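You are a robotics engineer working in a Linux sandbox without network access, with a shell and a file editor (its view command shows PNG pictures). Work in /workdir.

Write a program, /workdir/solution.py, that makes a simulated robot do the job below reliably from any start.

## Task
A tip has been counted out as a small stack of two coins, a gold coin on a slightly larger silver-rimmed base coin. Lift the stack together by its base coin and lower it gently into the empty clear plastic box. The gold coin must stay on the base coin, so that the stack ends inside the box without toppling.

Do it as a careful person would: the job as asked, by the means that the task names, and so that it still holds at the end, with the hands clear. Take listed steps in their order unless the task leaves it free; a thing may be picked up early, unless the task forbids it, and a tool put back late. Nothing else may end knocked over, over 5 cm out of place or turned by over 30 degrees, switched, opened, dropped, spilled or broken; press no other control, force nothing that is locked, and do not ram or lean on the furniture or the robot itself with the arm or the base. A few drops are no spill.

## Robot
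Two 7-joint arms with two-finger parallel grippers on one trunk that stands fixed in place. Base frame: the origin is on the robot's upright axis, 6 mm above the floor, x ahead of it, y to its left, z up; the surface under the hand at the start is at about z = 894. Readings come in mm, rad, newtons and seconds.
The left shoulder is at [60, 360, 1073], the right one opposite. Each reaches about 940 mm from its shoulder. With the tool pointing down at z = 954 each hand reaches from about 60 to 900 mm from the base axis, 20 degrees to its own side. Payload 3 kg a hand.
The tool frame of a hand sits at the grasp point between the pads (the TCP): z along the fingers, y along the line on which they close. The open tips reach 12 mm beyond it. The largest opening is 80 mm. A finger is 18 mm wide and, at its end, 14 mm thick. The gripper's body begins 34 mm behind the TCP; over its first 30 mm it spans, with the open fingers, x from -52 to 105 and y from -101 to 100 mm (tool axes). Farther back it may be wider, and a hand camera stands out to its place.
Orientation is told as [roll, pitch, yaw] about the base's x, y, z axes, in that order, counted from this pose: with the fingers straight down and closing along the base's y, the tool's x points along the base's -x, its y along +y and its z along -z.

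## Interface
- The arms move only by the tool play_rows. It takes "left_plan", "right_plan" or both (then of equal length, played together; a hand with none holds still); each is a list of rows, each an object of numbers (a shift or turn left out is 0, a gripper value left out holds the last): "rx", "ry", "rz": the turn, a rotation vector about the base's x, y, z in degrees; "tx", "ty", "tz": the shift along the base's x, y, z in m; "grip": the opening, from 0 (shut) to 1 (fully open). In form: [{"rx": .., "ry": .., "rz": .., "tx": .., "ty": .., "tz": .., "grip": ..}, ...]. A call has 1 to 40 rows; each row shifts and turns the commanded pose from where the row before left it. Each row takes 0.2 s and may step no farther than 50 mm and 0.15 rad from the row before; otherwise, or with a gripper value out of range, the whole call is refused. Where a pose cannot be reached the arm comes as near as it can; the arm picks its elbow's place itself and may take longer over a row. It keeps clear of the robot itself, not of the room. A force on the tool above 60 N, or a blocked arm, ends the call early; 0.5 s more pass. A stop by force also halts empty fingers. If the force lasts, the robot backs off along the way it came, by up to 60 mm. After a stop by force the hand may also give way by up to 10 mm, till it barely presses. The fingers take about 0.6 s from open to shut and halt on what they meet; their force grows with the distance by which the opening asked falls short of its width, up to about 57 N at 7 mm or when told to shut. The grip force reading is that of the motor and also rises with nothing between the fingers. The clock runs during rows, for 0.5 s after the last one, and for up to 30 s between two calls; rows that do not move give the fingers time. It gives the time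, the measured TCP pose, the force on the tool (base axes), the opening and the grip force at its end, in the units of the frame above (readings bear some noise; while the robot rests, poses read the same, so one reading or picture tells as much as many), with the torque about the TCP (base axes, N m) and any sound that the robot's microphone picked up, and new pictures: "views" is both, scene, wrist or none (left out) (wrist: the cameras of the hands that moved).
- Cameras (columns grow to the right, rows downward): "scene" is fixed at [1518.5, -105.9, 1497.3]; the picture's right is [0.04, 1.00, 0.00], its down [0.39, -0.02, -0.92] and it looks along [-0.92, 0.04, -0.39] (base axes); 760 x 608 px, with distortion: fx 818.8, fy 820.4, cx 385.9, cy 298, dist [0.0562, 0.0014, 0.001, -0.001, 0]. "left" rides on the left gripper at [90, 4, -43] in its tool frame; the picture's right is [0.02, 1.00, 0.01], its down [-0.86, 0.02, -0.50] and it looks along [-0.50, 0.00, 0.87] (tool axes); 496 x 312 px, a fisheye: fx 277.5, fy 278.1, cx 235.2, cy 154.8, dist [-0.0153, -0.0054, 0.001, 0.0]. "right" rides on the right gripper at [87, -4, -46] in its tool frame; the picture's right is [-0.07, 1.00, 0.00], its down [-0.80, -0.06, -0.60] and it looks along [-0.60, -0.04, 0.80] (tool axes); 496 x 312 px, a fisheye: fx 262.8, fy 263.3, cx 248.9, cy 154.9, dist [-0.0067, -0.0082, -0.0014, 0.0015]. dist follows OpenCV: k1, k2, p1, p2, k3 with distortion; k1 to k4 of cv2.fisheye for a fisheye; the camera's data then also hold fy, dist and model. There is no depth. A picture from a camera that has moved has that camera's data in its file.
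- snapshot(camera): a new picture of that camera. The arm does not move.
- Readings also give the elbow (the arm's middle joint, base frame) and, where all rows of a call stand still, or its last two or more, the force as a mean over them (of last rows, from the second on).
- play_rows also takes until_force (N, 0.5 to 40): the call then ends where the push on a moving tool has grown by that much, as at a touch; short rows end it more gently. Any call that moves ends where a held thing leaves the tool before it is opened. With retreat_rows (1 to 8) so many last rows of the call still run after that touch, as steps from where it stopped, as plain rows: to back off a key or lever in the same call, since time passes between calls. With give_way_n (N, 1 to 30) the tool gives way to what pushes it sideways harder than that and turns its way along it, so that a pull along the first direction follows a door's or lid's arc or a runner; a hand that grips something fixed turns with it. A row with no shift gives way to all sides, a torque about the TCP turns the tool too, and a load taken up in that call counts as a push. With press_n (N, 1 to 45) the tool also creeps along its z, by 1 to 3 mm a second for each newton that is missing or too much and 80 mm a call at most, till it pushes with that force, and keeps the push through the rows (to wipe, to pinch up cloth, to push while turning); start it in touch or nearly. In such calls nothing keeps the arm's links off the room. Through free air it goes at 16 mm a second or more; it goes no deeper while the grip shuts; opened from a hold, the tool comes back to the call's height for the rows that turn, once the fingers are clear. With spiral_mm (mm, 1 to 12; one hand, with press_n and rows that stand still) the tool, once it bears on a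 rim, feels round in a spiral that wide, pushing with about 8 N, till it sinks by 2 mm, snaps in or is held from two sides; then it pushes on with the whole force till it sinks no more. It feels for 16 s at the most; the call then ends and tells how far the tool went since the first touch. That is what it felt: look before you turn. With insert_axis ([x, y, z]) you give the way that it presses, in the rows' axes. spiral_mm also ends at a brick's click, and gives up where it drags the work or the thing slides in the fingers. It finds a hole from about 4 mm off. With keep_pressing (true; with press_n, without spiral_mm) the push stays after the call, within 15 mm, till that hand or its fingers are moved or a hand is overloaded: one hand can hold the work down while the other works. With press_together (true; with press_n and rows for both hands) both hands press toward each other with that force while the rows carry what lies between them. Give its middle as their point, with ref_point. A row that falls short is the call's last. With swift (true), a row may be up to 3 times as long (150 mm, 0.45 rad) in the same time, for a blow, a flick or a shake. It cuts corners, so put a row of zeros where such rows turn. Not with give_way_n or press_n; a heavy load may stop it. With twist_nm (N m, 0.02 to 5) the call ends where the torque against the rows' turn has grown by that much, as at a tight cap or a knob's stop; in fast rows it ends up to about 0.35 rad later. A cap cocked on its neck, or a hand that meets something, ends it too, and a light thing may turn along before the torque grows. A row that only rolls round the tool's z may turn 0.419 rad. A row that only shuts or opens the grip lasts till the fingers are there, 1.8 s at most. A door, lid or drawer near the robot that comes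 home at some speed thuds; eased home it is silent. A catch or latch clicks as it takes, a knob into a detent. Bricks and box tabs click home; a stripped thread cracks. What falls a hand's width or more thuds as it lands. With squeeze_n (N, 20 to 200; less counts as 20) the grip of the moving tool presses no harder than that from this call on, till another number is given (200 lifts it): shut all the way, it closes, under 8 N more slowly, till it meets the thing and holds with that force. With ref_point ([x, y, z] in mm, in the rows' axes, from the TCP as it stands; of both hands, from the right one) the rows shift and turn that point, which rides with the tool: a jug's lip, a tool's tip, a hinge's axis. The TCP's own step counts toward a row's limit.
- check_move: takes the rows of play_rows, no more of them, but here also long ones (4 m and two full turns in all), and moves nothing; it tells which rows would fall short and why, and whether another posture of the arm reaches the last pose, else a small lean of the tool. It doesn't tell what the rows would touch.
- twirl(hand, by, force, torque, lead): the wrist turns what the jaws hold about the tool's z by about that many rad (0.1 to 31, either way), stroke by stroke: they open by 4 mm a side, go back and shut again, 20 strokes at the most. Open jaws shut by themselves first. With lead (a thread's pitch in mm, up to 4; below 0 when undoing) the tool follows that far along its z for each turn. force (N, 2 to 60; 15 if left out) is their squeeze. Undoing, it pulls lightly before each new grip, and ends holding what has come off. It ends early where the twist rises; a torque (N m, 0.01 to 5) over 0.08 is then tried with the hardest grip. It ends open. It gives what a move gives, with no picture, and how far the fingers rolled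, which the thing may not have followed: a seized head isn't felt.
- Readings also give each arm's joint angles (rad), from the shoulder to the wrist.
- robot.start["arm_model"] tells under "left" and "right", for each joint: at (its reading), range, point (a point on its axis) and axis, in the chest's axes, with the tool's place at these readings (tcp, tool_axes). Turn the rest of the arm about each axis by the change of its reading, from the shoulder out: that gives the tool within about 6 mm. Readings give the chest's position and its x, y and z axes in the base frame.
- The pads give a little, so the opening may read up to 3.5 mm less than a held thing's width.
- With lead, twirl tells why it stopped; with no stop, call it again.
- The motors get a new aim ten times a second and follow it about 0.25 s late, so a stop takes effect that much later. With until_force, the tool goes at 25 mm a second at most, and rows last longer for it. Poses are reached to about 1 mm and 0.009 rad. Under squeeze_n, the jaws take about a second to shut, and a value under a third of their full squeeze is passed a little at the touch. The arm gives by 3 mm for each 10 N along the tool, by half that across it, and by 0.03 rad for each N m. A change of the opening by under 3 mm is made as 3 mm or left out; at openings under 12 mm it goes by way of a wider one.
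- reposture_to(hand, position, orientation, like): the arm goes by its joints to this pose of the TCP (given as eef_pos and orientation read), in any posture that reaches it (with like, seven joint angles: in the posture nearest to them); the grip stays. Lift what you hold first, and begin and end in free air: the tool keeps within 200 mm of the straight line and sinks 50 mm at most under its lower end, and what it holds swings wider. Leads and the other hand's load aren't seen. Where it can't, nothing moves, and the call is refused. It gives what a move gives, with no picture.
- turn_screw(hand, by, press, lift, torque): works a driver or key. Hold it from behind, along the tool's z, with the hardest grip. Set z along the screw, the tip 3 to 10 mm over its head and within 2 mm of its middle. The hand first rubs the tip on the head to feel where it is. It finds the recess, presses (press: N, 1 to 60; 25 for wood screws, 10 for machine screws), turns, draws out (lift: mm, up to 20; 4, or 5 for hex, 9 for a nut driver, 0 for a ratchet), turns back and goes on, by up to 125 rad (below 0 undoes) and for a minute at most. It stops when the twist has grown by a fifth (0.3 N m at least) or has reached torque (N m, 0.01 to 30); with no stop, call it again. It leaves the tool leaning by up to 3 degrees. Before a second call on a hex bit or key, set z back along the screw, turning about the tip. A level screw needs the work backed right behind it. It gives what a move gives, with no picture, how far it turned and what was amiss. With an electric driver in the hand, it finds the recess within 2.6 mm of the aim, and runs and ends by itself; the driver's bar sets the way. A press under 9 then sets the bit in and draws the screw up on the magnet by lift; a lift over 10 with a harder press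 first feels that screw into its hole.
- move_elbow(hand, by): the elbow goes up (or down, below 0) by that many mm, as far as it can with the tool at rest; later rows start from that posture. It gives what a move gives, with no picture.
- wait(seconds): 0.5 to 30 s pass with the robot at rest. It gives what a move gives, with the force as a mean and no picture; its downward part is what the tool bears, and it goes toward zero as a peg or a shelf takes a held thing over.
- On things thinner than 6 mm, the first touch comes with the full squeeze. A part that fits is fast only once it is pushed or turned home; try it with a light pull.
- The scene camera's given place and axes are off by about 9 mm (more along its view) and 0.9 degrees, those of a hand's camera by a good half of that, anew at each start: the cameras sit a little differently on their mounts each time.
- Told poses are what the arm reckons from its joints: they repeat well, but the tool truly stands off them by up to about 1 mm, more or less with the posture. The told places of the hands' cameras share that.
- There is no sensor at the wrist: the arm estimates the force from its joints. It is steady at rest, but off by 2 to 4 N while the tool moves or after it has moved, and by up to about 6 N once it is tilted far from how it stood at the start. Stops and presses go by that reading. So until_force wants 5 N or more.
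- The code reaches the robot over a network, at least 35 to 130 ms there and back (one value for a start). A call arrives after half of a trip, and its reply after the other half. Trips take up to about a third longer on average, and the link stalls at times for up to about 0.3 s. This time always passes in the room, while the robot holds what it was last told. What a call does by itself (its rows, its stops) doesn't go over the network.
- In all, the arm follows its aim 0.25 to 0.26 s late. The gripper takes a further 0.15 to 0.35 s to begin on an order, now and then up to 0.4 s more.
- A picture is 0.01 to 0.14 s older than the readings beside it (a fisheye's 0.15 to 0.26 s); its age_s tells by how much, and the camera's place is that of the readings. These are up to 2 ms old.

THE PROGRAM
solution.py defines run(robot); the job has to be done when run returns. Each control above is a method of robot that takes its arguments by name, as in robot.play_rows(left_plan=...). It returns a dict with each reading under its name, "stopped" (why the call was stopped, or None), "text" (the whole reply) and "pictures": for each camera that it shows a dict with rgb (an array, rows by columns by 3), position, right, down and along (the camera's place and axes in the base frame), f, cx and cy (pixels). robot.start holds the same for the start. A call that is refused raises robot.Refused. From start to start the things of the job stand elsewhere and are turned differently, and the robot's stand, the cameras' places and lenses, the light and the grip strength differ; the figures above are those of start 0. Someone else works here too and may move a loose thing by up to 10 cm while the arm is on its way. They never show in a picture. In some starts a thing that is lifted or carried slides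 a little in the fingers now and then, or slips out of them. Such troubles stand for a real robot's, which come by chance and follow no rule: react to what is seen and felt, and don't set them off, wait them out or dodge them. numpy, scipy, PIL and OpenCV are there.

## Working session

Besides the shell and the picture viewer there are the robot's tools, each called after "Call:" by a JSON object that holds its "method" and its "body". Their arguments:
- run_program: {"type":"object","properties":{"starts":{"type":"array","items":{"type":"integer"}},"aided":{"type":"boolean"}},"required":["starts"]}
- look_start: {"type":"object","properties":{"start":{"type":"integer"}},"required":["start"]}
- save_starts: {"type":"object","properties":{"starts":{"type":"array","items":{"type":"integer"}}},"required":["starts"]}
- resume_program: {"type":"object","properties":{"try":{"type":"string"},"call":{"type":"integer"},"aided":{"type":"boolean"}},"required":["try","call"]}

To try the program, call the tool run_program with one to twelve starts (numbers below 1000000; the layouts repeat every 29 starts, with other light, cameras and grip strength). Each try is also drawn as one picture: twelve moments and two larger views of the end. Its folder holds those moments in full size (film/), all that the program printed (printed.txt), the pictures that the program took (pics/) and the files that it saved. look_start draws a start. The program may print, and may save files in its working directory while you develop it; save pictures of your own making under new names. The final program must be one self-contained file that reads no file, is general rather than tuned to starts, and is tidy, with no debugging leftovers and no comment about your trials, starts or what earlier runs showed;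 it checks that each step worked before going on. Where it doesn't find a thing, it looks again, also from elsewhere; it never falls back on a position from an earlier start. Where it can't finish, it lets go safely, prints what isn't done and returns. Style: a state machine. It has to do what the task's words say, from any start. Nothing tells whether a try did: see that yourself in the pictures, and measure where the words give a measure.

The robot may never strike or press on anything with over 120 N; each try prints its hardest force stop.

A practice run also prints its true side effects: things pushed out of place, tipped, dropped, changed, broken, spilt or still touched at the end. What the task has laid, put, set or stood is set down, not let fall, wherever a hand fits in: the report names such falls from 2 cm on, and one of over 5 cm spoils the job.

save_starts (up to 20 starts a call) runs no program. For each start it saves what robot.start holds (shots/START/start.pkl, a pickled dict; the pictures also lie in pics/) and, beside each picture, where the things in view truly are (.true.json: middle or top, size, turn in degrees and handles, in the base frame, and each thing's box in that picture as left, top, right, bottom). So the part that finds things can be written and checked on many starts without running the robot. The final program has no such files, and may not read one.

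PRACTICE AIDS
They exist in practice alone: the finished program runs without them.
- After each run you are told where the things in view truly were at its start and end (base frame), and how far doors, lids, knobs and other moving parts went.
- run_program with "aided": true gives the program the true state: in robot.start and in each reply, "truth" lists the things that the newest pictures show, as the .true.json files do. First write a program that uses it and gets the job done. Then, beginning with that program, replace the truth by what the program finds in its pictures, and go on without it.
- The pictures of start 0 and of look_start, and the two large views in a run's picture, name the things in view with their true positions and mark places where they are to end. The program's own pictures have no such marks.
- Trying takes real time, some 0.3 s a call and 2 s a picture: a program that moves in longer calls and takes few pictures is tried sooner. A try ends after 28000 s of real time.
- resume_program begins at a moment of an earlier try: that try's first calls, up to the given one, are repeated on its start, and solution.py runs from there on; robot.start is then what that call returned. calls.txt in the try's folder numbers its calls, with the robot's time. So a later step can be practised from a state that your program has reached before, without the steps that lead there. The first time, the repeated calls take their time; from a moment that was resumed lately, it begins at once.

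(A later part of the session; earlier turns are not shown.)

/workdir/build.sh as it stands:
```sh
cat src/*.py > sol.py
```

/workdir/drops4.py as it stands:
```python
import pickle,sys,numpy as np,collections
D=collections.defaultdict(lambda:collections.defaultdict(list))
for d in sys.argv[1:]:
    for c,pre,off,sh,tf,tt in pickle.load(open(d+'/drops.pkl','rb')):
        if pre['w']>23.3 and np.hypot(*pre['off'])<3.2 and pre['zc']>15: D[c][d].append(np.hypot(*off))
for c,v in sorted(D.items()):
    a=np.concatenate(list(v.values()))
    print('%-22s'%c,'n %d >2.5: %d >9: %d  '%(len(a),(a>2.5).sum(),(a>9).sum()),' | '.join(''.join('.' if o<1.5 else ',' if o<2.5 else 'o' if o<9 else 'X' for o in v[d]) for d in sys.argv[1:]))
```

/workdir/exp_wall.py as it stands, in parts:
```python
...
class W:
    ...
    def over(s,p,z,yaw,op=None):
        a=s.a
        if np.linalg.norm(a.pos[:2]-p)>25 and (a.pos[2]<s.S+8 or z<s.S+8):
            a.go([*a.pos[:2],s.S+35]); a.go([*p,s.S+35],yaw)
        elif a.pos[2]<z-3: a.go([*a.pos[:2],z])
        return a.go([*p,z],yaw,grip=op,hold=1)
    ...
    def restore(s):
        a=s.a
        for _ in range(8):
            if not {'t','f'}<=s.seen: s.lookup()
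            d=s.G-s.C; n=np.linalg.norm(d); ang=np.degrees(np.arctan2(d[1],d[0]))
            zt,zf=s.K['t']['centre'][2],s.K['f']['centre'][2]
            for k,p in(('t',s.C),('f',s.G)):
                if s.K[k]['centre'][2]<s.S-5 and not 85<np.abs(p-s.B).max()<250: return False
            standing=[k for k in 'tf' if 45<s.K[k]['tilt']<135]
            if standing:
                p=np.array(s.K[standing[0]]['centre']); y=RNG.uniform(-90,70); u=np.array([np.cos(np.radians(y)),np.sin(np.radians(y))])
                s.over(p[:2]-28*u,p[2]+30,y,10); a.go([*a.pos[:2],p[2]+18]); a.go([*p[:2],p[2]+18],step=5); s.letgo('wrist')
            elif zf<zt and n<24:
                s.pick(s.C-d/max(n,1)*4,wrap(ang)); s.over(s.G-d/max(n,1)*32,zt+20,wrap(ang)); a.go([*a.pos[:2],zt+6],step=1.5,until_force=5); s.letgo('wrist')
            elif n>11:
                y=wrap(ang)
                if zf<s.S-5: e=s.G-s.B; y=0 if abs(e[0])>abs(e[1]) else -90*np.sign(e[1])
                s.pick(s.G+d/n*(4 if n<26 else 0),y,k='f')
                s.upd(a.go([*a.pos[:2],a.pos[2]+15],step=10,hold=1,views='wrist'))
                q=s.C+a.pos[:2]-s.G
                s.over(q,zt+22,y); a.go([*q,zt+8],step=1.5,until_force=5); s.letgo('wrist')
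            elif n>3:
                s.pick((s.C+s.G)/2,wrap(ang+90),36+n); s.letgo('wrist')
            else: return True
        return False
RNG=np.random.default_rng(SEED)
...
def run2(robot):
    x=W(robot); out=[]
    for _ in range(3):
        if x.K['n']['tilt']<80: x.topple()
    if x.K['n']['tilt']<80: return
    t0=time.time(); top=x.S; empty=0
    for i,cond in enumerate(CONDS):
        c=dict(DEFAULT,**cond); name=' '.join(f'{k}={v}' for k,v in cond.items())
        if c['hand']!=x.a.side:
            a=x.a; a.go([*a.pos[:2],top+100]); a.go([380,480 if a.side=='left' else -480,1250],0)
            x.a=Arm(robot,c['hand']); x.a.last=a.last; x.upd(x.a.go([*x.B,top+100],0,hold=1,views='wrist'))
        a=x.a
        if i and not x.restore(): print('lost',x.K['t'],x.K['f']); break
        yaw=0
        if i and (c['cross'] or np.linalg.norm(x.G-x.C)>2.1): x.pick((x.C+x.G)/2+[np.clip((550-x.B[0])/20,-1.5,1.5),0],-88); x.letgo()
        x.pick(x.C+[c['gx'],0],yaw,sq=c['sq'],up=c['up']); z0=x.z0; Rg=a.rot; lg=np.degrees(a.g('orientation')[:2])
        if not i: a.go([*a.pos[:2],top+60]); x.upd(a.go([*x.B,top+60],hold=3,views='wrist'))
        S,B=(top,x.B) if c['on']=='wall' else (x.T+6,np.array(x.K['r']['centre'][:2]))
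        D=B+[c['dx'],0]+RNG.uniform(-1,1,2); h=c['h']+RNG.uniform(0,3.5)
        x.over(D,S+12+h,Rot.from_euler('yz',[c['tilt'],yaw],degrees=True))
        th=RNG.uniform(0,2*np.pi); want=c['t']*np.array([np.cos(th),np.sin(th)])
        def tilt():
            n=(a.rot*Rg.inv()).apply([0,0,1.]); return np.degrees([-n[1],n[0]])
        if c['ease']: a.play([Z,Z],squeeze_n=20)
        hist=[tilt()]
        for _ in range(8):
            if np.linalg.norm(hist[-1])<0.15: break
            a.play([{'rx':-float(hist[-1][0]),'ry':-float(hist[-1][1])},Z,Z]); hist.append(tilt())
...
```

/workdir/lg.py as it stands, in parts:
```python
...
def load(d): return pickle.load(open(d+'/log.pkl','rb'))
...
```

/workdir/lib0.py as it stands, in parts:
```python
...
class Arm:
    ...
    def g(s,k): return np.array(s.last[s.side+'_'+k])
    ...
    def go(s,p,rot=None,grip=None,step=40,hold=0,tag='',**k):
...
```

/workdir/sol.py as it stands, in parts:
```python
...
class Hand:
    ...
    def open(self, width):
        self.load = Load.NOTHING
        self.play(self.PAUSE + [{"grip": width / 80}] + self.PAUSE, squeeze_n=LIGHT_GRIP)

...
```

Call:
{"method": "run_program", "body": {"starts": [161], "aided": true}}

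```text
start 161: the program ran to its end; ended at 387 s after 288 calls; force stops 0; side effects: none; picture: runs/037_start161/film.png
truly, at the start (base frame, mm): two euro coin middle [693.0, 49.0, 910.0], turned -89.0 degrees; note box middle [627.0, -187.0, 947.0], turned 107.0 degrees; fifty cent coin middle [693.0, 49.0, 913.0], turned -89.0 degrees; receipt pad middle [693.0, 49.0, 906.0], turned -89.0 degrees
truly, at the end (base frame, mm): two euro coin middle [693.0, 49.0, 910.0], turned -89.0 degrees; note box middle [627.0, -187.0, 947.0], turned 107.0 degrees; mug middle [608.0, 572.0, 948.0], turned 130.0 degrees; tally sheet middle [576.0, 578.0, 907.0], its own corners [[521.0, 650.0, 907.0], [527.0, 502.0, 906.0], [632.0, 506.0, 907.0], [626.0, 654.0, 906.0]], 100% lying open
truly, parts that move: plus key slides from 0 (shut) to 2 (open) mm: -0 at the start, -0 to -0 on the way, -0 at the end; equals key slides from 0 (shut) to 2 (open) mm: -0 at the start, -0 to -0 on the way, -0 at the end; comma key slides from 0 (shut) to 2 (open) mm: -0 at the start, -0 to -0 on the way, -0 at the end; zero key slides from 0 (shut) to 2 (open) mm: -0 at the start, -0 to -0 on the way, -0 at the end; minus key slides from 0 (shut) to 2 (open) mm: -0 at the start, -0 to -0 on the way, -0 at the end; three key slides from 0 (shut) to 2 (open) mm: -0 at the start, -0 to -0 on the way, -0 at the end; two key slides from 0 (shut) to 2 (open) mm: -0 at the start, -0 to -0 on the way, -0 at the end; one key slides from 0 (shut) to 2 (open) mm: -0 at the start, -0 to -0 on the way, -0 at the end
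```

```bash
cd /workdir && cp sol.py solution.py; cat > arm.py <<'E'
import pickle,sys,numpy as np
from scipy.spatial.transform import Rotation as R
L=pickle.load(open(sys.argv[1]+'/arm.pkl','rb'))
t=lambda X:(lambda n:1000*np.array([-n[1],n[0]]))(X.apply([0,0,1.]))
last=None
for s,tag,rows,r in L:
    if not last or last[0]!=s: C=R.identity()
    if (s,tag)!=last: print('\n'+s[0],tag,end=' ')
    last=(s,tag)
    for w in rows: C=R.from_rotvec([w.get(x,0) for x in('rx','ry','rz')],degrees=True)*C
    a=t(R.from_euler('xyz',r[s+'_orientation'])); c=t(C)
    print('%.0f,%.0f'%tuple(np.round(a if tag=='B' else a-c)+0.),end=' ')
E
python arm.py runs/037_start161
```

```text
r A 3,0 -5,-1 -2,3 4,-6 -2,-4 -2,-2 2,-1 0,-3 -3,4 -1,1 3,1 -1,2 2,1 0,3 0,4 -4,-4 4,3 0,-3 -1,-1 3,0 -6,3 -1,3 1,-3 -1,2 0,-4 
r S -2,-3 -2,-3 -2,-3 -2,-3 -2,-3 -2,-3 -2,-3 -2,-3 
r B -2,-3 -2,-3 5,0 5,0 5,0 5,0 5,0 5,0 5,0 5,0 5,0 14,3 14,3 14,3 14,3 14,3 14,3 14,3 14,3 14,3 5,0 5,0 5,0 5,0 5,0 5,0 5,0 5,0 5,0 -2,-3 
r C 3,-2 4,-1 1,4 0,-5 0,-3 1,-3 -4,2 0,-2 2,2 0,1 1,-2 -2,-3 -1,-1 2,3 5,0 -1,-1 1,1 0,-1 -1,-4 -1,-1 3,-2 1,-4 -1,-5 1,-1 0,-2 
r D -2,-1 -1,1 0,-1 -2,-2 0,-2 2,0 0,-1 2,0 5,0 3,-5 -2,0 2,4 0,-3 0,4 1,-3 -1,-1 -4,-1 -3,3 -1,0 2,1 0,-1 -2,-1 0,1 0,-3 2,-1 -4,3 -3,-4 -2,2 -2,-6 3,4 
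r E -3,0 -1,2 0,1 -3,0 -4,1 -5,1 1,-4 1,-4 3,0 2,3 3,3 2,4 3,0 3,4 1,-1 -4,-5 -4,-5 -1,-3 1,1 1,3 1,-2 1,-3 2,-2 3,0 3,-1 
r P 2,1 
l A -3,-1 -6,4 -4,-8 -11,-3 -3,-8 -1,-6 -5,2 -2,-1 -6,0 -2,-7 2,-8 -5,-1 -5,-1 -3,6 -2,-5 -8,-6 -3,-1 -5,0 -2,-4 -5,-1 -5,-7 -5,-2 -6,0 -9,-7 -3,-5 
l S -2,-7 -3,-5 -3,-5 -3,-5 -2,-7 -3,-5 -3,-5 -3,-5 
l B -3,-5 -3,-5 -3,-5 -3,-5 6,-4 6,-4 6,-4 6,-4 6,-4 6,-4 6,-4 6,-4 6,-4 13,-2 13,-2 13,-2 13,-2 13,-2 13,-2 7,-4 7,-4 7,-4 7,-4 7,-4 7,-4 7,-4 7,-4 -2,-6 -2,-7 -2,-7 
l C -3,-1 -1,-2 1,-2 3,-4 -1,-6 1,-4 3,-3 2,-3 0,-5 -1,-7 0,-7 0,-7 3,-4 -2,-5 -1,-6 4,-5 3,-6 0,-6 -1,-5 0,-3 -1,-9 0,-8 2,-6 -7,-4 0,-4 
l D -2,-7 -1,-5 -6,-5 2,-3 -1,-4 -1,-4 -5,-8 -2,-3 -1,-7 3,-6 -2,-4 1,-4 -4,-7 -2,-1 -3,-8 0,-7 -2,-2 3,-2 -4,-11 -2,-4 -3,-3 -2,-8 1,-5 -1,-9 1,-7 -3,-2 1,-9 -3,-5 -3,-4 -2,-1 
l E 1,-10 -1,-3 2,-3 -1,-6 -2,-6 -3,-8 0,-7 -2,-9 -5,-4 1,-4 -2,-3 0,-6 0,-9 -2,-10 0,-4 -4,-7 -4,-4 1,-7 -4,-7 -5,-2 -4,-5 -1,-8 0,-6 2,-3 2,-4 
l P -4,-10 
```

```bash
cd /workdir && for d in runs/02[5-9]_* runs/03[01]_*; do echo -n "${d:5} "; python - <<E
import re
s=open('$d/printed.txt').read()
print(re.findall(r"'centre': (\[[^\]]*\])",s), re.findall(r'(\d+ drops \d+)',s))
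E
done; grep -n "CONDS\|SEED" runs/031_start6474/solution.py | cut -c1-250
```

```text
025_start123 ['[539.0, 3.0, 949.0]'] ['16 drops 457']
026_start123 ['[533.0, -64.0, 949.0]'] ['50 drops 1347']
026_start6387 ['[528.0, -61.0, 949.0]'] ['50 drops 1283']
026_start6416 ['[524.0, -56.0, 949.0]', '[571.0, 55.0, 904.0]', '[523.0, -56.0, 904.0]'] ['1 drops 19']
026_start6445 ['[530.0, -67.0, 949.0]'] ['50 drops 1244']
026_start6474 ['[534.0, -65.0, 949.0]'] ['50 drops 1309']
026_start6503 ['[529.0, -63.0, 949.0]'] ['50 drops 1410']
027_start123 ['[530.0, -56.0, 949.0]'] ['140 drops 3692']
027_start6474 ['[538.0, -63.0, 949.0]'] ['140 drops 4641']
027_start6503 ['[531.0, -57.0, 949.0]'] []
028_start123 ['[529.0, 8.0, 947.0]', '[523.0, 5.0, 907.0]', '[531.0, 8.0, 909.0]'] ['1 drops 22']
028_start6387 ['[557.0, -116.0, 947.0]', '[557.0, -115.0, 907.0]', '[555.0, -111.0, 909.0]'] ['1 drops 21']
028_start6474 ['[573.0, 1.0, 947.0]', '[587.0, -88.0, 907.0]', '[566.0, -65.0, 907.0]'] ['1 drops 24']
028_start6503 ['[585.0, -15.0, 947.0]', '[598.0, 3.0, 907.0]', '[578.0, -21.0, 907.0]'] ['1 drops 21']
029_start6387 ['[613.0, 36.0, 947.0]'] []
029_start6474 ['[531.0, -63.0, 949.0]'] ['122 drops 3199']
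029_start6503 ['[531.0, -58.0, 949.0]'] ['81 drops 2348']
030_start123 ['[251.0, -62.0, 535.0]', '[485.0, -48.0, 998.0]'] ['77 drops 2052']
030_start6474 [] ['150 drops 3626']
030_start6503 [] ['150 drops 3765']
031_start6445 [] ['135 drops 3769']
031_start6474 [] ['192 drops 5151']
031_start6503 [] ['192 drops 5593']
1:SEED=6;CONDS=[dict(sq=55),dict(sq=-24.4),dict(sq=55,ease=1),dict(sq=-22.5)]*48
119:RNG=np.random.default_rng(SEED)
129:    for i,cond in enumerate(CONDS):
```

```bash
cd /workdir && cp exp_wall.py exp_wall_v031.py && python - <<'E'
s=open('exp_wall.py').read()
s=s.replace("""        D=B+[c['dx'],0]+RNG.uniform(-1,1,2); h=c['h']+RNG.uniform(0,3.5)
        x.over(D,S+12+h,Rot.from_euler('yz',[c['tilt'],yaw],degrees=True))""","""        th=RNG.uniform(0,2*np.pi); D=B+c['dx']*np.array([np.cos(th),np.sin(th)])+RNG.uniform(-1,1,2); h=c['h']+RNG.uniform(0,3.5)
        x.over(D,S+12+h,None)""")
s=s.replace("        for _ in range(8):\n            if np.linalg.norm(hist[-1])<0.15: break","        for _ in range(0):\n            if np.linalg.norm(hist[-1])<0.15: break")
s=s.replace("""    t0=time.time(); top=x.S; empty=0""","""    t0=time.time(); top=x.S; empty=0; T=[]
    for yaw in (-40,25):
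        x.a.go([600,100,top+100],yaw)
        for _ in range(10):
            x.a.go([RNG.uniform(520,680),RNG.uniform(-60,200),top+RNG.uniform(50,130)]); T.append(x.a.g('orientation'))
    x.a.go([*x.B,top+100],0); pickle.dump(T,open('T.pkl','wb'))""")
open('exp_wall.py','w').write(s)
E
(echo "SEED=7;CONDS=[dict(dx=0,sq=55),dict(dx=8,sq=55),dict(dx=18,sq=55)]*60"; cat lib0.py exp_wall.py) > solution.py; python -c "import solution"; diff <(sed -n 2,40p runs/031_start6474/solution.py) <(sed -n 2,40p solution.py) | head
```

```text
(no output)
```

Call:
{"method": "run_program", "body": {"starts": [123,6445,6474,6503], "aided": true}}

```text
start 123: the program ran to its end; ended at 1922 s after 1009 calls; force stops 0; side effects: note box tipped; note box was pushed out of place; picture: runs/038_start123/film.png
truly, at the start (base frame, mm): two euro coin middle [628.0, 135.0, 910.0], turned -87.0 degrees; note box middle [675.0, 9.0, 947.0], turned 101.0 degrees; fifty cent coin middle [628.0, 135.0, 912.0], turned -87.0 degrees; receipt pad middle [628.0, 135.0, 906.0], turned -87.0 degrees; pay out key middle [788.0, 171.0, 936.0], slid to -0.0 (shut 0.0, open 2.0); ok key middle [791.0, 119.0, 936.0], slid to -0.0 (shut 0.0, open 2.0); plus five key middle [826.0, 173.0, 936.0], slid to -0.0 (shut 0.0, open 2.0)
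truly, at the end (base frame, mm): two euro coin middle [634.0, -46.0, 996.0], turned -55.0 degrees; note box middle [640.0, -49.0, 949.0], turned 173.0 degrees; fifty cent coin middle [633.0, -46.0, 998.0], turned -78.0 degrees; player card middle [781.0, 2.0, 951.0], turned -87.0 degrees; zero key middle [775.0, -104.0, 922.0], slid to -0.0 (shut 0.0, open 2.0); comma key middle [777.0, -132.0, 922.0], slid to -0.0 (shut 0.0, open 2.0); player card middle [817.0, 4.0, 951.0], turned -87.0 degrees; one key middle [801.0, -103.0, 922.0], slid to -0.0 (shut 0.0, open 2.0); equals key middle [778.0, -160.0, 922.0], slid to -0.0 (shut 0.0, open 2.0); two key middle [803.0, -131.0, 922.0], slid to -0.0 (shut 0.0, open 2.0); receipt pad middle [628.0, 138.0, 906.0], turned -87.0 degrees; four key middle [827.0, -101.0, 922.0], slid to -0.0 (shut 0.0, open 2.0); plus key middle [780.0, -188.0, 922.0], slid to -0.0 (shut 0.0, open 2.0); three key middle [804.0, -159.0, 922.0], slid to -0.0 (shut 0.0, open 2.0); player card middle [853.0, 6.0, 951.0], turned -87.0 degrees; five key middle [829.0, -129.0, 922.0], slid to -0.0 (shut 0.0, open 2.0)
truly, parts that move: pay out key slides from 0 (shut) to 2 (open) mm: -0 at the start, -0 to -0 on the way, -0 at the end; ok key slides from 0 (shut) to 2 (open) mm: -0 at the start, -0 to -0 on the way, -0 at the end; plus five key slides from 0 (shut) to 2 (open) mm: -0 at the start, -0 to -0 on the way, -0 at the end; plus ten key slides from 0 (shut) to 2 (open) mm: -0 at the start, -0 to -0 on the way, -0 at the end; zero key slides from 0 (shut) to 2 (open) mm: -0 at the start, -0 to -0 on the way, -0 at the end; one key slides from 0 (shut) to 2 (open) mm: -0 at the start, -0 to -0 on the way, -0 at the end; comma key slides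 from 0 (shut) to 2 (open) mm: -0 at the start, -0 to -0 on the way, -0 at the end; four key slides from 0 (shut) to 2 (open) mm: -0 at the start, -0 to -0 on the way, -0 at the end
79 drops 1744.7253530025482

start 6445: the program ran to its end; ended at 4022 s after 2104 calls; force stops 0; side effects: note box tipped; note box was pushed out of place; picture: runs/038_start6445/film.png
truly, at the start (base frame, mm): two euro coin middle [628.0, 135.0, 910.0], turned -87.0 degrees; note box middle [675.0, 9.0, 947.0], turned 101.0 degrees; fifty cent coin middle [628.0, 135.0, 912.0], turned -87.0 degrees; receipt pad middle [628.0, 135.0, 906.0], turned -87.0 degrees; equals key middle [778.0, -160.0, 922.0], slid to -0.0 (shut 0.0, open 2.0); comma key middle [777.0, -132.0, 922.0], slid to -0.0 (shut 0.0, open 2.0); plus key middle [780.0, -188.0, 922.0], slid to -0.0 (shut 0.0, open 2.0); zero key middle [775.0, -104.0, 922.0], slid to -0.0 (shut 0.0, open 2.0); player card middle [781.0, 2.0, 951.0], turned -87.0 degrees; three key middle [804.0, -159.0, 922.0], slid to -0.0 (shut 0.0, open 2.0); two key middle [803.0, -131.0, 922.0], slid to -0.0 (shut 0.0, open 2.0); pay out key middle [788.0, 171.0, 936.0], slid to -0.0 (shut 0.0, open 2.0); minus key middle [806.0, -187.0, 922.0], slid to -0.0 (shut 0.0, open 2.0); one key middle [801.0, -103.0, 922.0], slid to -0.0 (shut 0.0, open 2.0); six key middle [830.0, -157.0, 922.0], slid to -0.0 (shut 0.0, open 2.0); five key middle [829.0, -129.0, 922.0], slid to -0.0 (shut 0.0, open 2.0)
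truly, at the end (base frame, mm): two euro coin middle [622.0, -95.0, 996.0], turned -76.0 degrees; note box middle [613.0, -111.0, 949.0], turned 176.0 degrees; fifty cent coin middle [617.0, -95.0, 998.0], turned -76.0 degrees; zero key middle [775.0, -104.0, 922.0], slid to -0.0 (shut 0.0, open 2.0); comma key middle [777.0, -132.0, 922.0], slid to -0.0 (shut 0.0, open 2.0); player card middle [781.0, 2.0, 951.0], turned -87.0 degrees; equals key middle [778.0, -160.0, 922.0], slid to -0.0 (shut 0.0, open 2.0); one key middle [801.0, -103.0, 922.0], slid to -0.0 (shut 0.0, open 2.0); plus key middle [780.0, -188.0, 922.0], slid to -0.0 (shut 0.0, open 2.0); two key middle [803.0, -131.0, 922.0], slid to -0.0 (shut 0.0, open 2.0); three key middle [804.0, -159.0, 922.0], slid to -0.0 (shut 0.0, open 2.0); player card middle [817.0, 4.0, 951.0], turned -87.0 degrees; four key middle [827.0, -101.0, 922.0], slid to -0.0 (shut 0.0, open 2.0); minus key middle [806.0, -187.0, 922.0], slid to -0.0 (shut 0.0, open 2.0); five key middle [829.0, -129.0, 922.0], slid to -0.0 (shut 0.0, open 2.0); six key middle [830.0, -157.0, 922.0], slid to -0.0 (shut 0.0, open 2.0)
truly, parts that move: equals key slides from 0 (shut) to 2 (open) mm: -0 at the start, -0 to -0 on the way, -0 at the end; comma key slides from 0 (shut) to 2 (open) mm: -0 at the start, -0 to -0 on the way, -0 at the end; plus key slides from 0 (shut) to 2 (open) mm: -0 at the start, -0 to -0 on the way, -0 at the end; zero key slides from 0 (shut) to 2 (open) mm: -0 at the start, -0 to -0 on the way, -0 at the end; three key slides from 0 (shut) to 2 (open) mm: -0 at the start, -0 to -0 on the way, -0 at the end; two key slides from 0 (shut) to 2 (open) mm: -0 at the start, -0 to -0 on the way, -0 at the end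; pay out key slides from 0 (shut) to 2 (open) mm: -0 at the start, -0 to -0 on the way, -0 at the end; minus key slides from 0 (shut) to 2 (open) mm: -0 at the start, -0 to -0 on the way, -0 at the end
180 drops 3601.797389268875

start 6474: the program ran to its end; ended at 4256 s after 2278 calls; force stops 0; side effects: note box tipped; note box was pushed out of place; picture: runs/038_start6474/film.png
truly, at the start (base frame, mm): two euro coin middle [628.0, 135.0, 910.0], turned -87.0 degrees; note box middle [675.0, 9.0, 947.0], turned 101.0 degrees; equals key middle [778.0, -160.0, 922.0], slid to -0.0 (shut 0.0, open 2.0); comma key middle [777.0, -132.0, 922.0], slid to -0.0 (shut 0.0, open 2.0); plus key middle [780.0, -188.0, 922.0], slid to -0.0 (shut 0.0, open 2.0); zero key middle [775.0, -104.0, 922.0], slid to -0.0 (shut 0.0, open 2.0); fifty cent coin middle [628.0, 135.0, 912.0], turned -87.0 degrees; receipt pad middle [628.0, 135.0, 906.0], turned -87.0 degrees; player card middle [781.0, 2.0, 951.0], turned -87.0 degrees; three key middle [804.0, -159.0, 922.0], slid to -0.0 (shut 0.0, open 2.0); two key middle [803.0, -131.0, 922.0], slid to -0.0 (shut 0.0, open 2.0); minus key middle [806.0, -187.0, 922.0], slid to -0.0 (shut 0.0, open 2.0); one key middle [801.0, -103.0, 922.0], slid to -0.0 (shut 0.0, open 2.0); six key middle [830.0, -157.0, 922.0], slid to -0.0 (shut 0.0, open 2.0); five key middle [829.0, -129.0, 922.0], slid to -0.0 (shut 0.0, open 2.0); times key middle [832.0, -185.0, 922.0], slid to -0.0 (shut 0.0, open 2.0)
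truly, at the end (base frame, mm): two euro coin middle [515.0, -15.0, 996.0], turned 57.0 degrees; note box middle [531.0, -19.0, 949.0], turned -175.0 degrees; fifty cent coin middle [515.0, -15.0, 998.0], turned 148.0 degrees; receipt pad middle [628.0, 137.0, 906.0], turned -86.0 degrees; player card middle [781.0, 2.0, 951.0], turned -87.0 degrees; zero key middle [775.0, -104.0, 922.0], slid to -0.0 (shut 0.0, open 2.0); comma key middle [777.0, -132.0, 922.0], slid to -0.0 (shut 0.0, open 2.0); player card middle [817.0, 4.0, 951.0], turned -87.0 degrees; one key middle [801.0, -103.0, 922.0], slid to -0.0 (shut 0.0, open 2.0); equals key middle [778.0, -160.0, 922.0], slid to -0.0 (shut 0.0, open 2.0); ok key middle [791.0, 119.0, 936.0], slid to -0.0 (shut 0.0, open 2.0); plus key middle [780.0, -188.0, 922.0], slid to -0.0 (shut 0.0, open 2.0); three key middle [804.0, -159.0, 922.0], slid to -0.0 (shut 0.0, open 2.0); pay out key middle [788.0, 171.0, 936.0], slid to -0.0 (shut 0.0, open 2.0); player card middle [853.0, 6.0, 951.0], turned -87.0 degrees; plus ten key middle [829.0, 121.0, 936.0], slid to -0.0 (shut 0.0, open 2.0)
truly, parts that move: equals key slides from 0 (shut) to 2 (open) mm: -0 at the start, -0 to -0 on the way, -0 at the end; comma key slides from 0 (shut) to 2 (open) mm: -0 at the start, -0 to -0 on the way, -0 at the end; plus key slides from 0 (shut) to 2 (open) mm: -0 at the start, -0 to -0 on the way, -0 at the end; zero key slides from 0 (shut) to 2 (open) mm: -0 at the start, -0 to -0 on the way, -0 at the end; three key slides from 0 (shut) to 2 (open) mm: -0 at the start, -0 to -0 on the way, -0 at the end; two key slides from 0 (shut) to 2 (open) mm: -0 at the start, -0 to -0 on the way, -0 at the end; minus key slides from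 0 (shut) to 2 (open) mm: -0 at the start, -0 to -0 on the way, -0 at the end; one key slides from 0 (shut) to 2 (open) mm: -0 at the start, -0 to -0 on the way, -0 at the end
180 drops 3800.257479429245

start 6503: the program ran to its end; ended at 4258 s after 2278 calls; force stops 0; side effects: note box tipped; tub coin was pushed out of place; note box was pushed out of place; picture: runs/038_start6503/film.png
truly, at the start (base frame, mm): two euro coin middle [628.0, 135.0, 910.0], turned -87.0 degrees; note box middle [675.0, 9.0, 947.0], turned 101.0 degrees; plus key middle [780.0, -188.0, 922.0], slid to -0.0 (shut 0.0, open 2.0); fifty cent coin middle [628.0, 135.0, 912.0], turned -87.0 degrees; equals key middle [778.0, -160.0, 922.0], slid to -0.0 (shut 0.0, open 2.0); comma key middle [777.0, -132.0, 922.0], slid to -0.0 (shut 0.0, open 2.0); receipt pad middle [628.0, 135.0, 906.0], turned -87.0 degrees; zero key middle [775.0, -104.0, 922.0], slid to -0.0 (shut 0.0, open 2.0); minus key middle [806.0, -187.0, 922.0], slid to -0.0 (shut 0.0, open 2.0); three key middle [804.0, -159.0, 922.0], slid to -0.0 (shut 0.0, open 2.0); two key middle [803.0, -131.0, 922.0], slid to -0.0 (shut 0.0, open 2.0); one key middle [801.0, -103.0, 922.0], slid to -0.0 (shut 0.0, open 2.0); times key middle [832.0, -185.0, 922.0], slid to -0.0 (shut 0.0, open 2.0); six key middle [830.0, -157.0, 922.0], slid to -0.0 (shut 0.0, open 2.0); ten euro banknote middle [816.0, -253.0, 907.0], its own corners [[756.0, -292.0, 907.0], [882.0, -281.0, 907.0], [876.0, -215.0, 907.0], [750.0, -225.0, 907.0]], 100% lying open; five key middle [829.0, -129.0, 922.0], slid to -0.0 (shut 0.0, open 2.0)
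truly, at the end (base frame, mm): two euro coin middle [621.0, -91.0, 996.0], turned 57.0 degrees; note box middle [615.0, -109.0, 949.0], turned -10.0 degrees; fifty cent coin middle [614.0, -87.0, 998.0], turned 11.0 degrees; zero key middle [775.0, -104.0, 922.0], slid to -0.0 (shut 0.0, open 2.0); comma key middle [777.0, -132.0, 922.0], slid to -0.0 (shut 0.0, open 2.0); player card middle [781.0, 2.0, 951.0], turned -87.0 degrees; equals key middle [778.0, -160.0, 922.0], slid to -0.0 (shut 0.0, open 2.0); one key middle [801.0, -103.0, 922.0], slid to -0.0 (shut 0.0, open 2.0); two key middle [803.0, -131.0, 922.0], slid to -0.0 (shut 0.0, open 2.0); plus key middle [780.0, -188.0, 922.0], slid to -0.0 (shut 0.0, open 2.0); three key middle [804.0, -159.0, 922.0], slid to -0.0 (shut 0.0, open 2.0); player card middle [817.0, 4.0, 951.0], turned -87.0 degrees; four key middle [827.0, -101.0, 922.0], slid to -0.0 (shut 0.0, open 2.0); minus key middle [806.0, -187.0, 922.0], slid to -0.0 (shut 0.0, open 2.0); five key middle [829.0, -129.0, 922.0], slid to -0.0 (shut 0.0, open 2.0); calculator middle [839.0, -143.0, 912.0], turned -87.0 degrees
truly, parts that move: plus key slides from 0 (shut) to 2 (open) mm: -0 at the start, -0 to -0 on the way, -0 at the end; equals key slides from 0 (shut) to 2 (open) mm: -0 at the start, -0 to -0 on the way, -0 at the end; comma key slides from 0 (shut) to 2 (open) mm: -0 at the start, -0 to -0 on the way, -0 at the end; zero key slides from 0 (shut) to 2 (open) mm: -0 at the start, -0 to -0 on the way, -0 at the end; minus key slides from 0 (shut) to 2 (open) mm: -0 at the start, -0 to -0 on the way, -0 at the end; three key slides from 0 (shut) to 2 (open) mm: -0 at the start, -0 to -0 on the way, -0 at the end; two key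 slides from 0 (shut) to 2 (open) mm: -0 at the start, -0 to -0 on the way, -0 at the end; one key slides from 0 (shut) to 2 (open) mm: -0 at the start, -0 to -0 on the way, -0 at the end
180 drops 3752.8942873477936
```

```bash
cd /workdir && sh build.sh; cp sol.py solution.py; ls runs | tail -20; python drops4.py runs/038_*
```

```text
035_start159
035_start160
035_start161
035_start162
035_start163
035_start164
035_start165
035_start166
035_start167
035_start168
035_start169
036_start160
036_start161
036_start165
036_start168
037_start161
038_start123
038_start6445
038_start6474
038_start6503
dx=0 sq=55             n 195 >2.5: 48 >9: 9   ,.....,.X...o........X.o. | o,.....X..,.....,......o...,...,.,.....o.,o.,...o.oo,...o.,. | ,..o...o..oX.o,o...o.,X.......o..,....,,.o...o.o.o.... | oXo.oX.X..ooX...o..oo.oo.oo.....o.o..o.,...o...o.......o
dx=18 sq=55            n 200 >2.5: 44 >9: 7   .oo..X..oo.....o.,o..o. | ..,.......oXo.................o...,.....,o...,,.o...,o.....o | o,.oo...ooo.....,ooo.....o.X,,..o,...,....o.oo....,oo..... | ..,.o..oo......X.,...................o...oXX.,.....oX.....o
dx=8 sq=55             n 198 >2.5: 43 >9: 8   ....o..,o......,o...o.... | ........o......X..........,..o............,,,X........o..,., | ..oo..o..oX.oo...,..o,...,,...,.oo...o..oo....ooo....X.o | o.o..o...,...o..o..o...o......o..X....XX.oo..,oX,..o.....
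```

```bash
cd /workdir && cat src/a_head.py src/e_plan.py src/f_hand.py
```

```text
"""Lift a stack of two coins by its base coin and lower it into the clear box.

The hand camera finds the coins and the box; its mount is calibrated on the coins on the way.
The fingertips feel for the surface under the stack, so that they close on the base coin.
They then go into the box along its diagonal until the hand meets the rim, and open there.

Lengths are in mm and angles in rad, in the robot's base frame.
"""
from collections import Counter, deque
from dataclasses import dataclass
from enum import Enum, auto
from functools import cached_property

import cv2
import numpy as np
from scipy import ndimage
from scipy.optimize import least_squares
from scipy.spatial.transform import Rotation

# The things of the job.
GOLD_RADIUS, GOLD_THICK = 12.1, 2.4
BASE_RADIUS, BASE_THICK = 12.9, 2.2
CORE_RADIUS = 9.2                   # the yellow middle of the base coin
STACK_TOP = 10.5                    # of the stack on its pad, over the counter
BOX_HALF, BOX_HEIGHT, BOX_WALL = 45.0, 88.0, 2.0
SLOT_HALF, SILL_HEIGHT = 20.0, 12.0
ROUGH_COUNTER_Z = 900.0             # until it has been measured

# The robot.
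SHOULDERS = {"left": np.array([60.0, 360.0, 1073.0]), "right": np.array([60.0, -360.0, 1073.0])}
TIP = 12.0                          # the fingertips, under the TCP
PALM = 34.0                         # the hand's body, over the TCP
BODY_PARTS = (((0, 0), (32, 104)), ((0, 0), (52, 18)), ((-70, 0), (55, 30)))  # middles, half sizes
FINGER_CORNERS = np.array([[10, 41], [10, -41], [-10, 41], [-10, -41]])
FIRM_GRIP, LIGHT_GRIP = 55.0, 20.0  # N
GIVE, GIVE_PER_NEWTON = 1.0, 0.018  # by which the opening reads under a held coin's width

# Heights of the TCP over the counter.
SURVEY_HEIGHT = 230.0
TRAVEL_HEIGHT = 135.0
CARRY_HEIGHT = BOX_HEIGHT + TIP + 12.0


# ---------------------------------------------------- choosing the hand's turn

YAWS = np.radians(np.arange(-170, 171, 2.0))


def body_gap(points, xy, yaw):
    """The level distance of points from the body of a hand that stands at xy."""
    local = turned(points - xy, -yaw)
    return np.min([length(np.maximum(np.abs(local - middle) - half, 0))
                   for middle, half in BODY_PARTS], 0)


def crowding(views, xy, z):
    """For each of YAWS, the area (cm^2) of what may stand in the body's way at this height."""
    step = 5.0
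    grid = square_grid(xy, 140, step)
    taken = clutter(views, at_height(grid, z))
    past_front_edge = np.logical_or.accumulate(~taken, 0)
    overlap = np.maximum(1 - body_gap(grid[taken & past_front_edge], xy, YAWS[:, None]) / 10, 0)
    return overlap.sum(1) * (step / 10) ** 2


def box_gaps(box, xy):
    """For each of YAWS, the gap between the box and the body of a hand beside it."""
    floor = box.floor()
    walls = np.vstack([floor[0], floor[-1], floor[:, 0], floor[:, -1]])
    return body_gap(walls, xy, YAWS[:, None]).min(1)


def finger_gaps(box, xy):
    """For each of YAWS, the gap between the box's walls and the fingers inside it."""
    corners = xy + turned(FINGER_CORNERS, YAWS[:, None])
    return -box.distance(corners).max(1) - BOX_WALL


# --------------------------------------------------------------------- the arms

class Slipped(Exception):
    """A coin has left the fingers."""


class Blocked(Exception):
    """The hand did not get where it was sent."""


class Load(Enum):
    NOTHING = auto()
    GOLD = auto()
    STACK = auto()


class Hand:
    """One arm, with its tool pointing straight down, and its camera."""

    MOUNT_SPREAD = np.array([6, 6, 6, 0.012, 0.012, 0.012])
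    PAUSE = [{"tx": 0.0}] * 2

    def __init__(self, robot, side):
        self.robot, self.side, self.reply = robot, side, robot.start
        self.shoulder = SHOULDERS[side]
        self.load = Load.NOTHING
        self.grip_attitude = None       # of the tool, while its load still lay flat
        self.mount = np.zeros(6)        # shared by all views of this camera
        self.calibrated = False

    def reading(self, name):
        return np.array(self.reply[f"{self.side}_{name}"], float)

    @property
    def xy(self):
        return self.reading("eef_pos")[:2]

    @property
    def z(self):
        return self.reading("eef_pos")[2]

    @property
    def yaw(self):
        return self.reading("orientation")[2]

    @property
    def attitude(self):
        return Rotation.from_euler("xyz", self.reading("orientation"))

    @property
    def load_lean(self):
        """How far the load's upright leans along x and y."""
        return (self.attitude * self.grip_attitude.inv()).apply([0, 0, 1])[:2]

    def spare_reach(self, xy, z):
        """How much farther than this place the arm reaches."""
        arm, wrist_out, wrist_up = 706, 88, 210
        reach = np.sqrt(arm ** 2 - (z + wrist_up - self.shoulder[2]) ** 2) + wrist_out
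        return reach - length(xy - self.shoulder[:2])

    def within_reach(self, xy, z):
        outward = (xy - self.shoulder[:2]) / length(xy - self.shoulder[:2])
        return xy + outward * min(self.spare_reach(xy, z) - 15, 0)

    def can_turn(self, xy, yaw):
        """Whether the last joint has the range for this turn at this place."""
        model = self.robot.start["arm_model"][self.side]
        low, high = model["range"][-1]
        joint = np.sign(model["axis"][-1][2]) * (yaw - bearing(xy - self.shoulder[:2]))
        return (low + 0.2 < joint) & (joint < high - 0.2)

    def felt_load(self):
        """What the opening says is between the shut fingers."""
        force = self.reading("grip_force")
        radius = (self.reading("grip_width") + GIVE + GIVE_PER_NEWTON * force) / 2
        if force < 5 or not GOLD_RADIUS - 1 < radius < BASE_RADIUS + 1:
            return Load.NOTHING
        return Load.STACK if radius > GOLD_RADIUS + 0.23 else Load.GOLD

    def play(self, rows, **options):
        for first in range(0, len(rows), 40):
            plan = {f"{self.side}_plan": rows[first:first + 40]}
            self.reply = self.robot.play_rows(**plan, **options)
            if self.load not in (Load.NOTHING, self.felt_load()):
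                self.load = self.felt_load()
                raise Slipped
            if self.reply["stopped"]:
                return

    def rows_through(self, legs):
        """Rows for straight legs (xy, z, yaw, mm a row), which start, bend and end softly."""
        steps, here = [], np.r_[self.xy, self.z, self.yaw]
        for xy, z, yaw, stride in legs:
            change, here = np.r_[xy, z, yaw] - here, np.r_[xy, z, yaw]
            count = int(max(length(change[:3]) / stride, abs(change[3]) / 0.14)) + 1
            steps += [np.r_[change[:3] / 1000, np.degrees(change[3])] / count] * count
        steps = ndimage.convolve1d(np.pad(steps, ((1, 1), (0, 0))), [0.25, 0.5, 0.25], axis=0)
        rows = [dict(zip(("tx", "ty", "tz", "rz"), step)) for step in steps.tolist()]
        lean = np.degrees(turned(self.reading("orientation")[:2], self.yaw))
        rows[0]["rx"], rows[0]["ry"] = (-lean).tolist()
        return rows

    def move(self, xy, z, yaw, above=0.0, stride=40, views="none"):
        """Move through free air, first straight up if the hand is lower than `above`."""
        rise = [(self.xy, above, self.yaw, min(stride, 33))] if self.z < above - 3 else []
        settle = self.PAUSE[:1] if views != "none" else []
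        self.play(self.rows_through(rise + [(xy, z, yaw, stride)]) + settle, views=views)
        if length(at_height(xy, z) - self.reading("eef_pos")) > 6 or abs(yaw - self.yaw) > 0.06:
            raise Blocked

    def sink_to(self, xy, z):
        """Go down through what should be free air. A real obstacle stops a second try too."""
        for stride in (5, 2):
            self.play(self.rows_through([(xy, z, self.yaw, stride)]), until_force=6)
            if not self.reply["stopped"]:
                return
        raise Blocked

    def touch_down(self, xy, z, doubt):
        """Go down over xy, creeping at last, to a touch that is due within `doubt` of z.

        The force reading can feign a touch, so an early one counts only if it repeats.
        """
        last_stop = np.inf
        for _ in range(5):
            legs = [(xy, min(self.z, z + doubt), self.yaw, 5), (xy, z - doubt - 5, self.yaw, 1)]
            self.play(self.rows_through(legs), until_force=5)
            repeated, last_stop = last_stop - self.z < 0.8, self.z
            if not self.reply["stopped"] or (repeated and self.z > z + doubt + 5):
                break
            if repeated or (self.load is not Load.NOTHING and self.z < z + 1.5):
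                return
        raise Blocked

    def look(self, kind=View):
        if self.reply is self.robot.start or not self.reply.get("pictures"):
            self.play(self.PAUSE, views="wrist")
        return kind(self.reply["pictures"][self.side], self.mount)

    def shut(self, force):
        self.play([{"grip": 0.0}] + self.PAUSE, squeeze_n=force)
        self.load, self.grip_attitude = self.felt_load(), self.attitude

    def level(self):
        """Hold the load as flat as it lay. The joints overshoot small turns, so ask for half."""
        turn = []
        for tolerance in np.linspace(0.002, 0.005, 12):
            self.play(turn + self.PAUSE)
            if length(self.load_lean) < tolerance:
                return
            x, y = np.degrees(self.load_lean / 2).tolist()
            turn = [{"rx": y, "ry": -x}]

    def open(self, width):
        self.load = Load.NOTHING
        self.play(self.PAUSE + [{"grip": width / 80}] + self.PAUSE, squeeze_n=LIGHT_GRIP)

    def park(self):
        place = self.shoulder + (320, self.shoulder[1] / 3, 180)
        self.move(place[:2], place[2], 0.0)

    def locate(self, sightings, z, z_spread=8.0):
        """The coin that these sightings agree on, or None. Corrects the camera's mount."""
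        prior = self.mount if self.calibrated else np.zeros(6)
        spread = self.MOUNT_SPREAD * (0.03 if self.calibrated else 1)
        place, mount, misfit = triangulate(sightings, z, z_spread, prior, spread)
        if misfit > 1.5 or abs(place[2] - z) > 25 or length(mount / self.MOUNT_SPREAD) > 5:
            return None
        self.mount[:] = mount
        return Coin(place, sightings)
```

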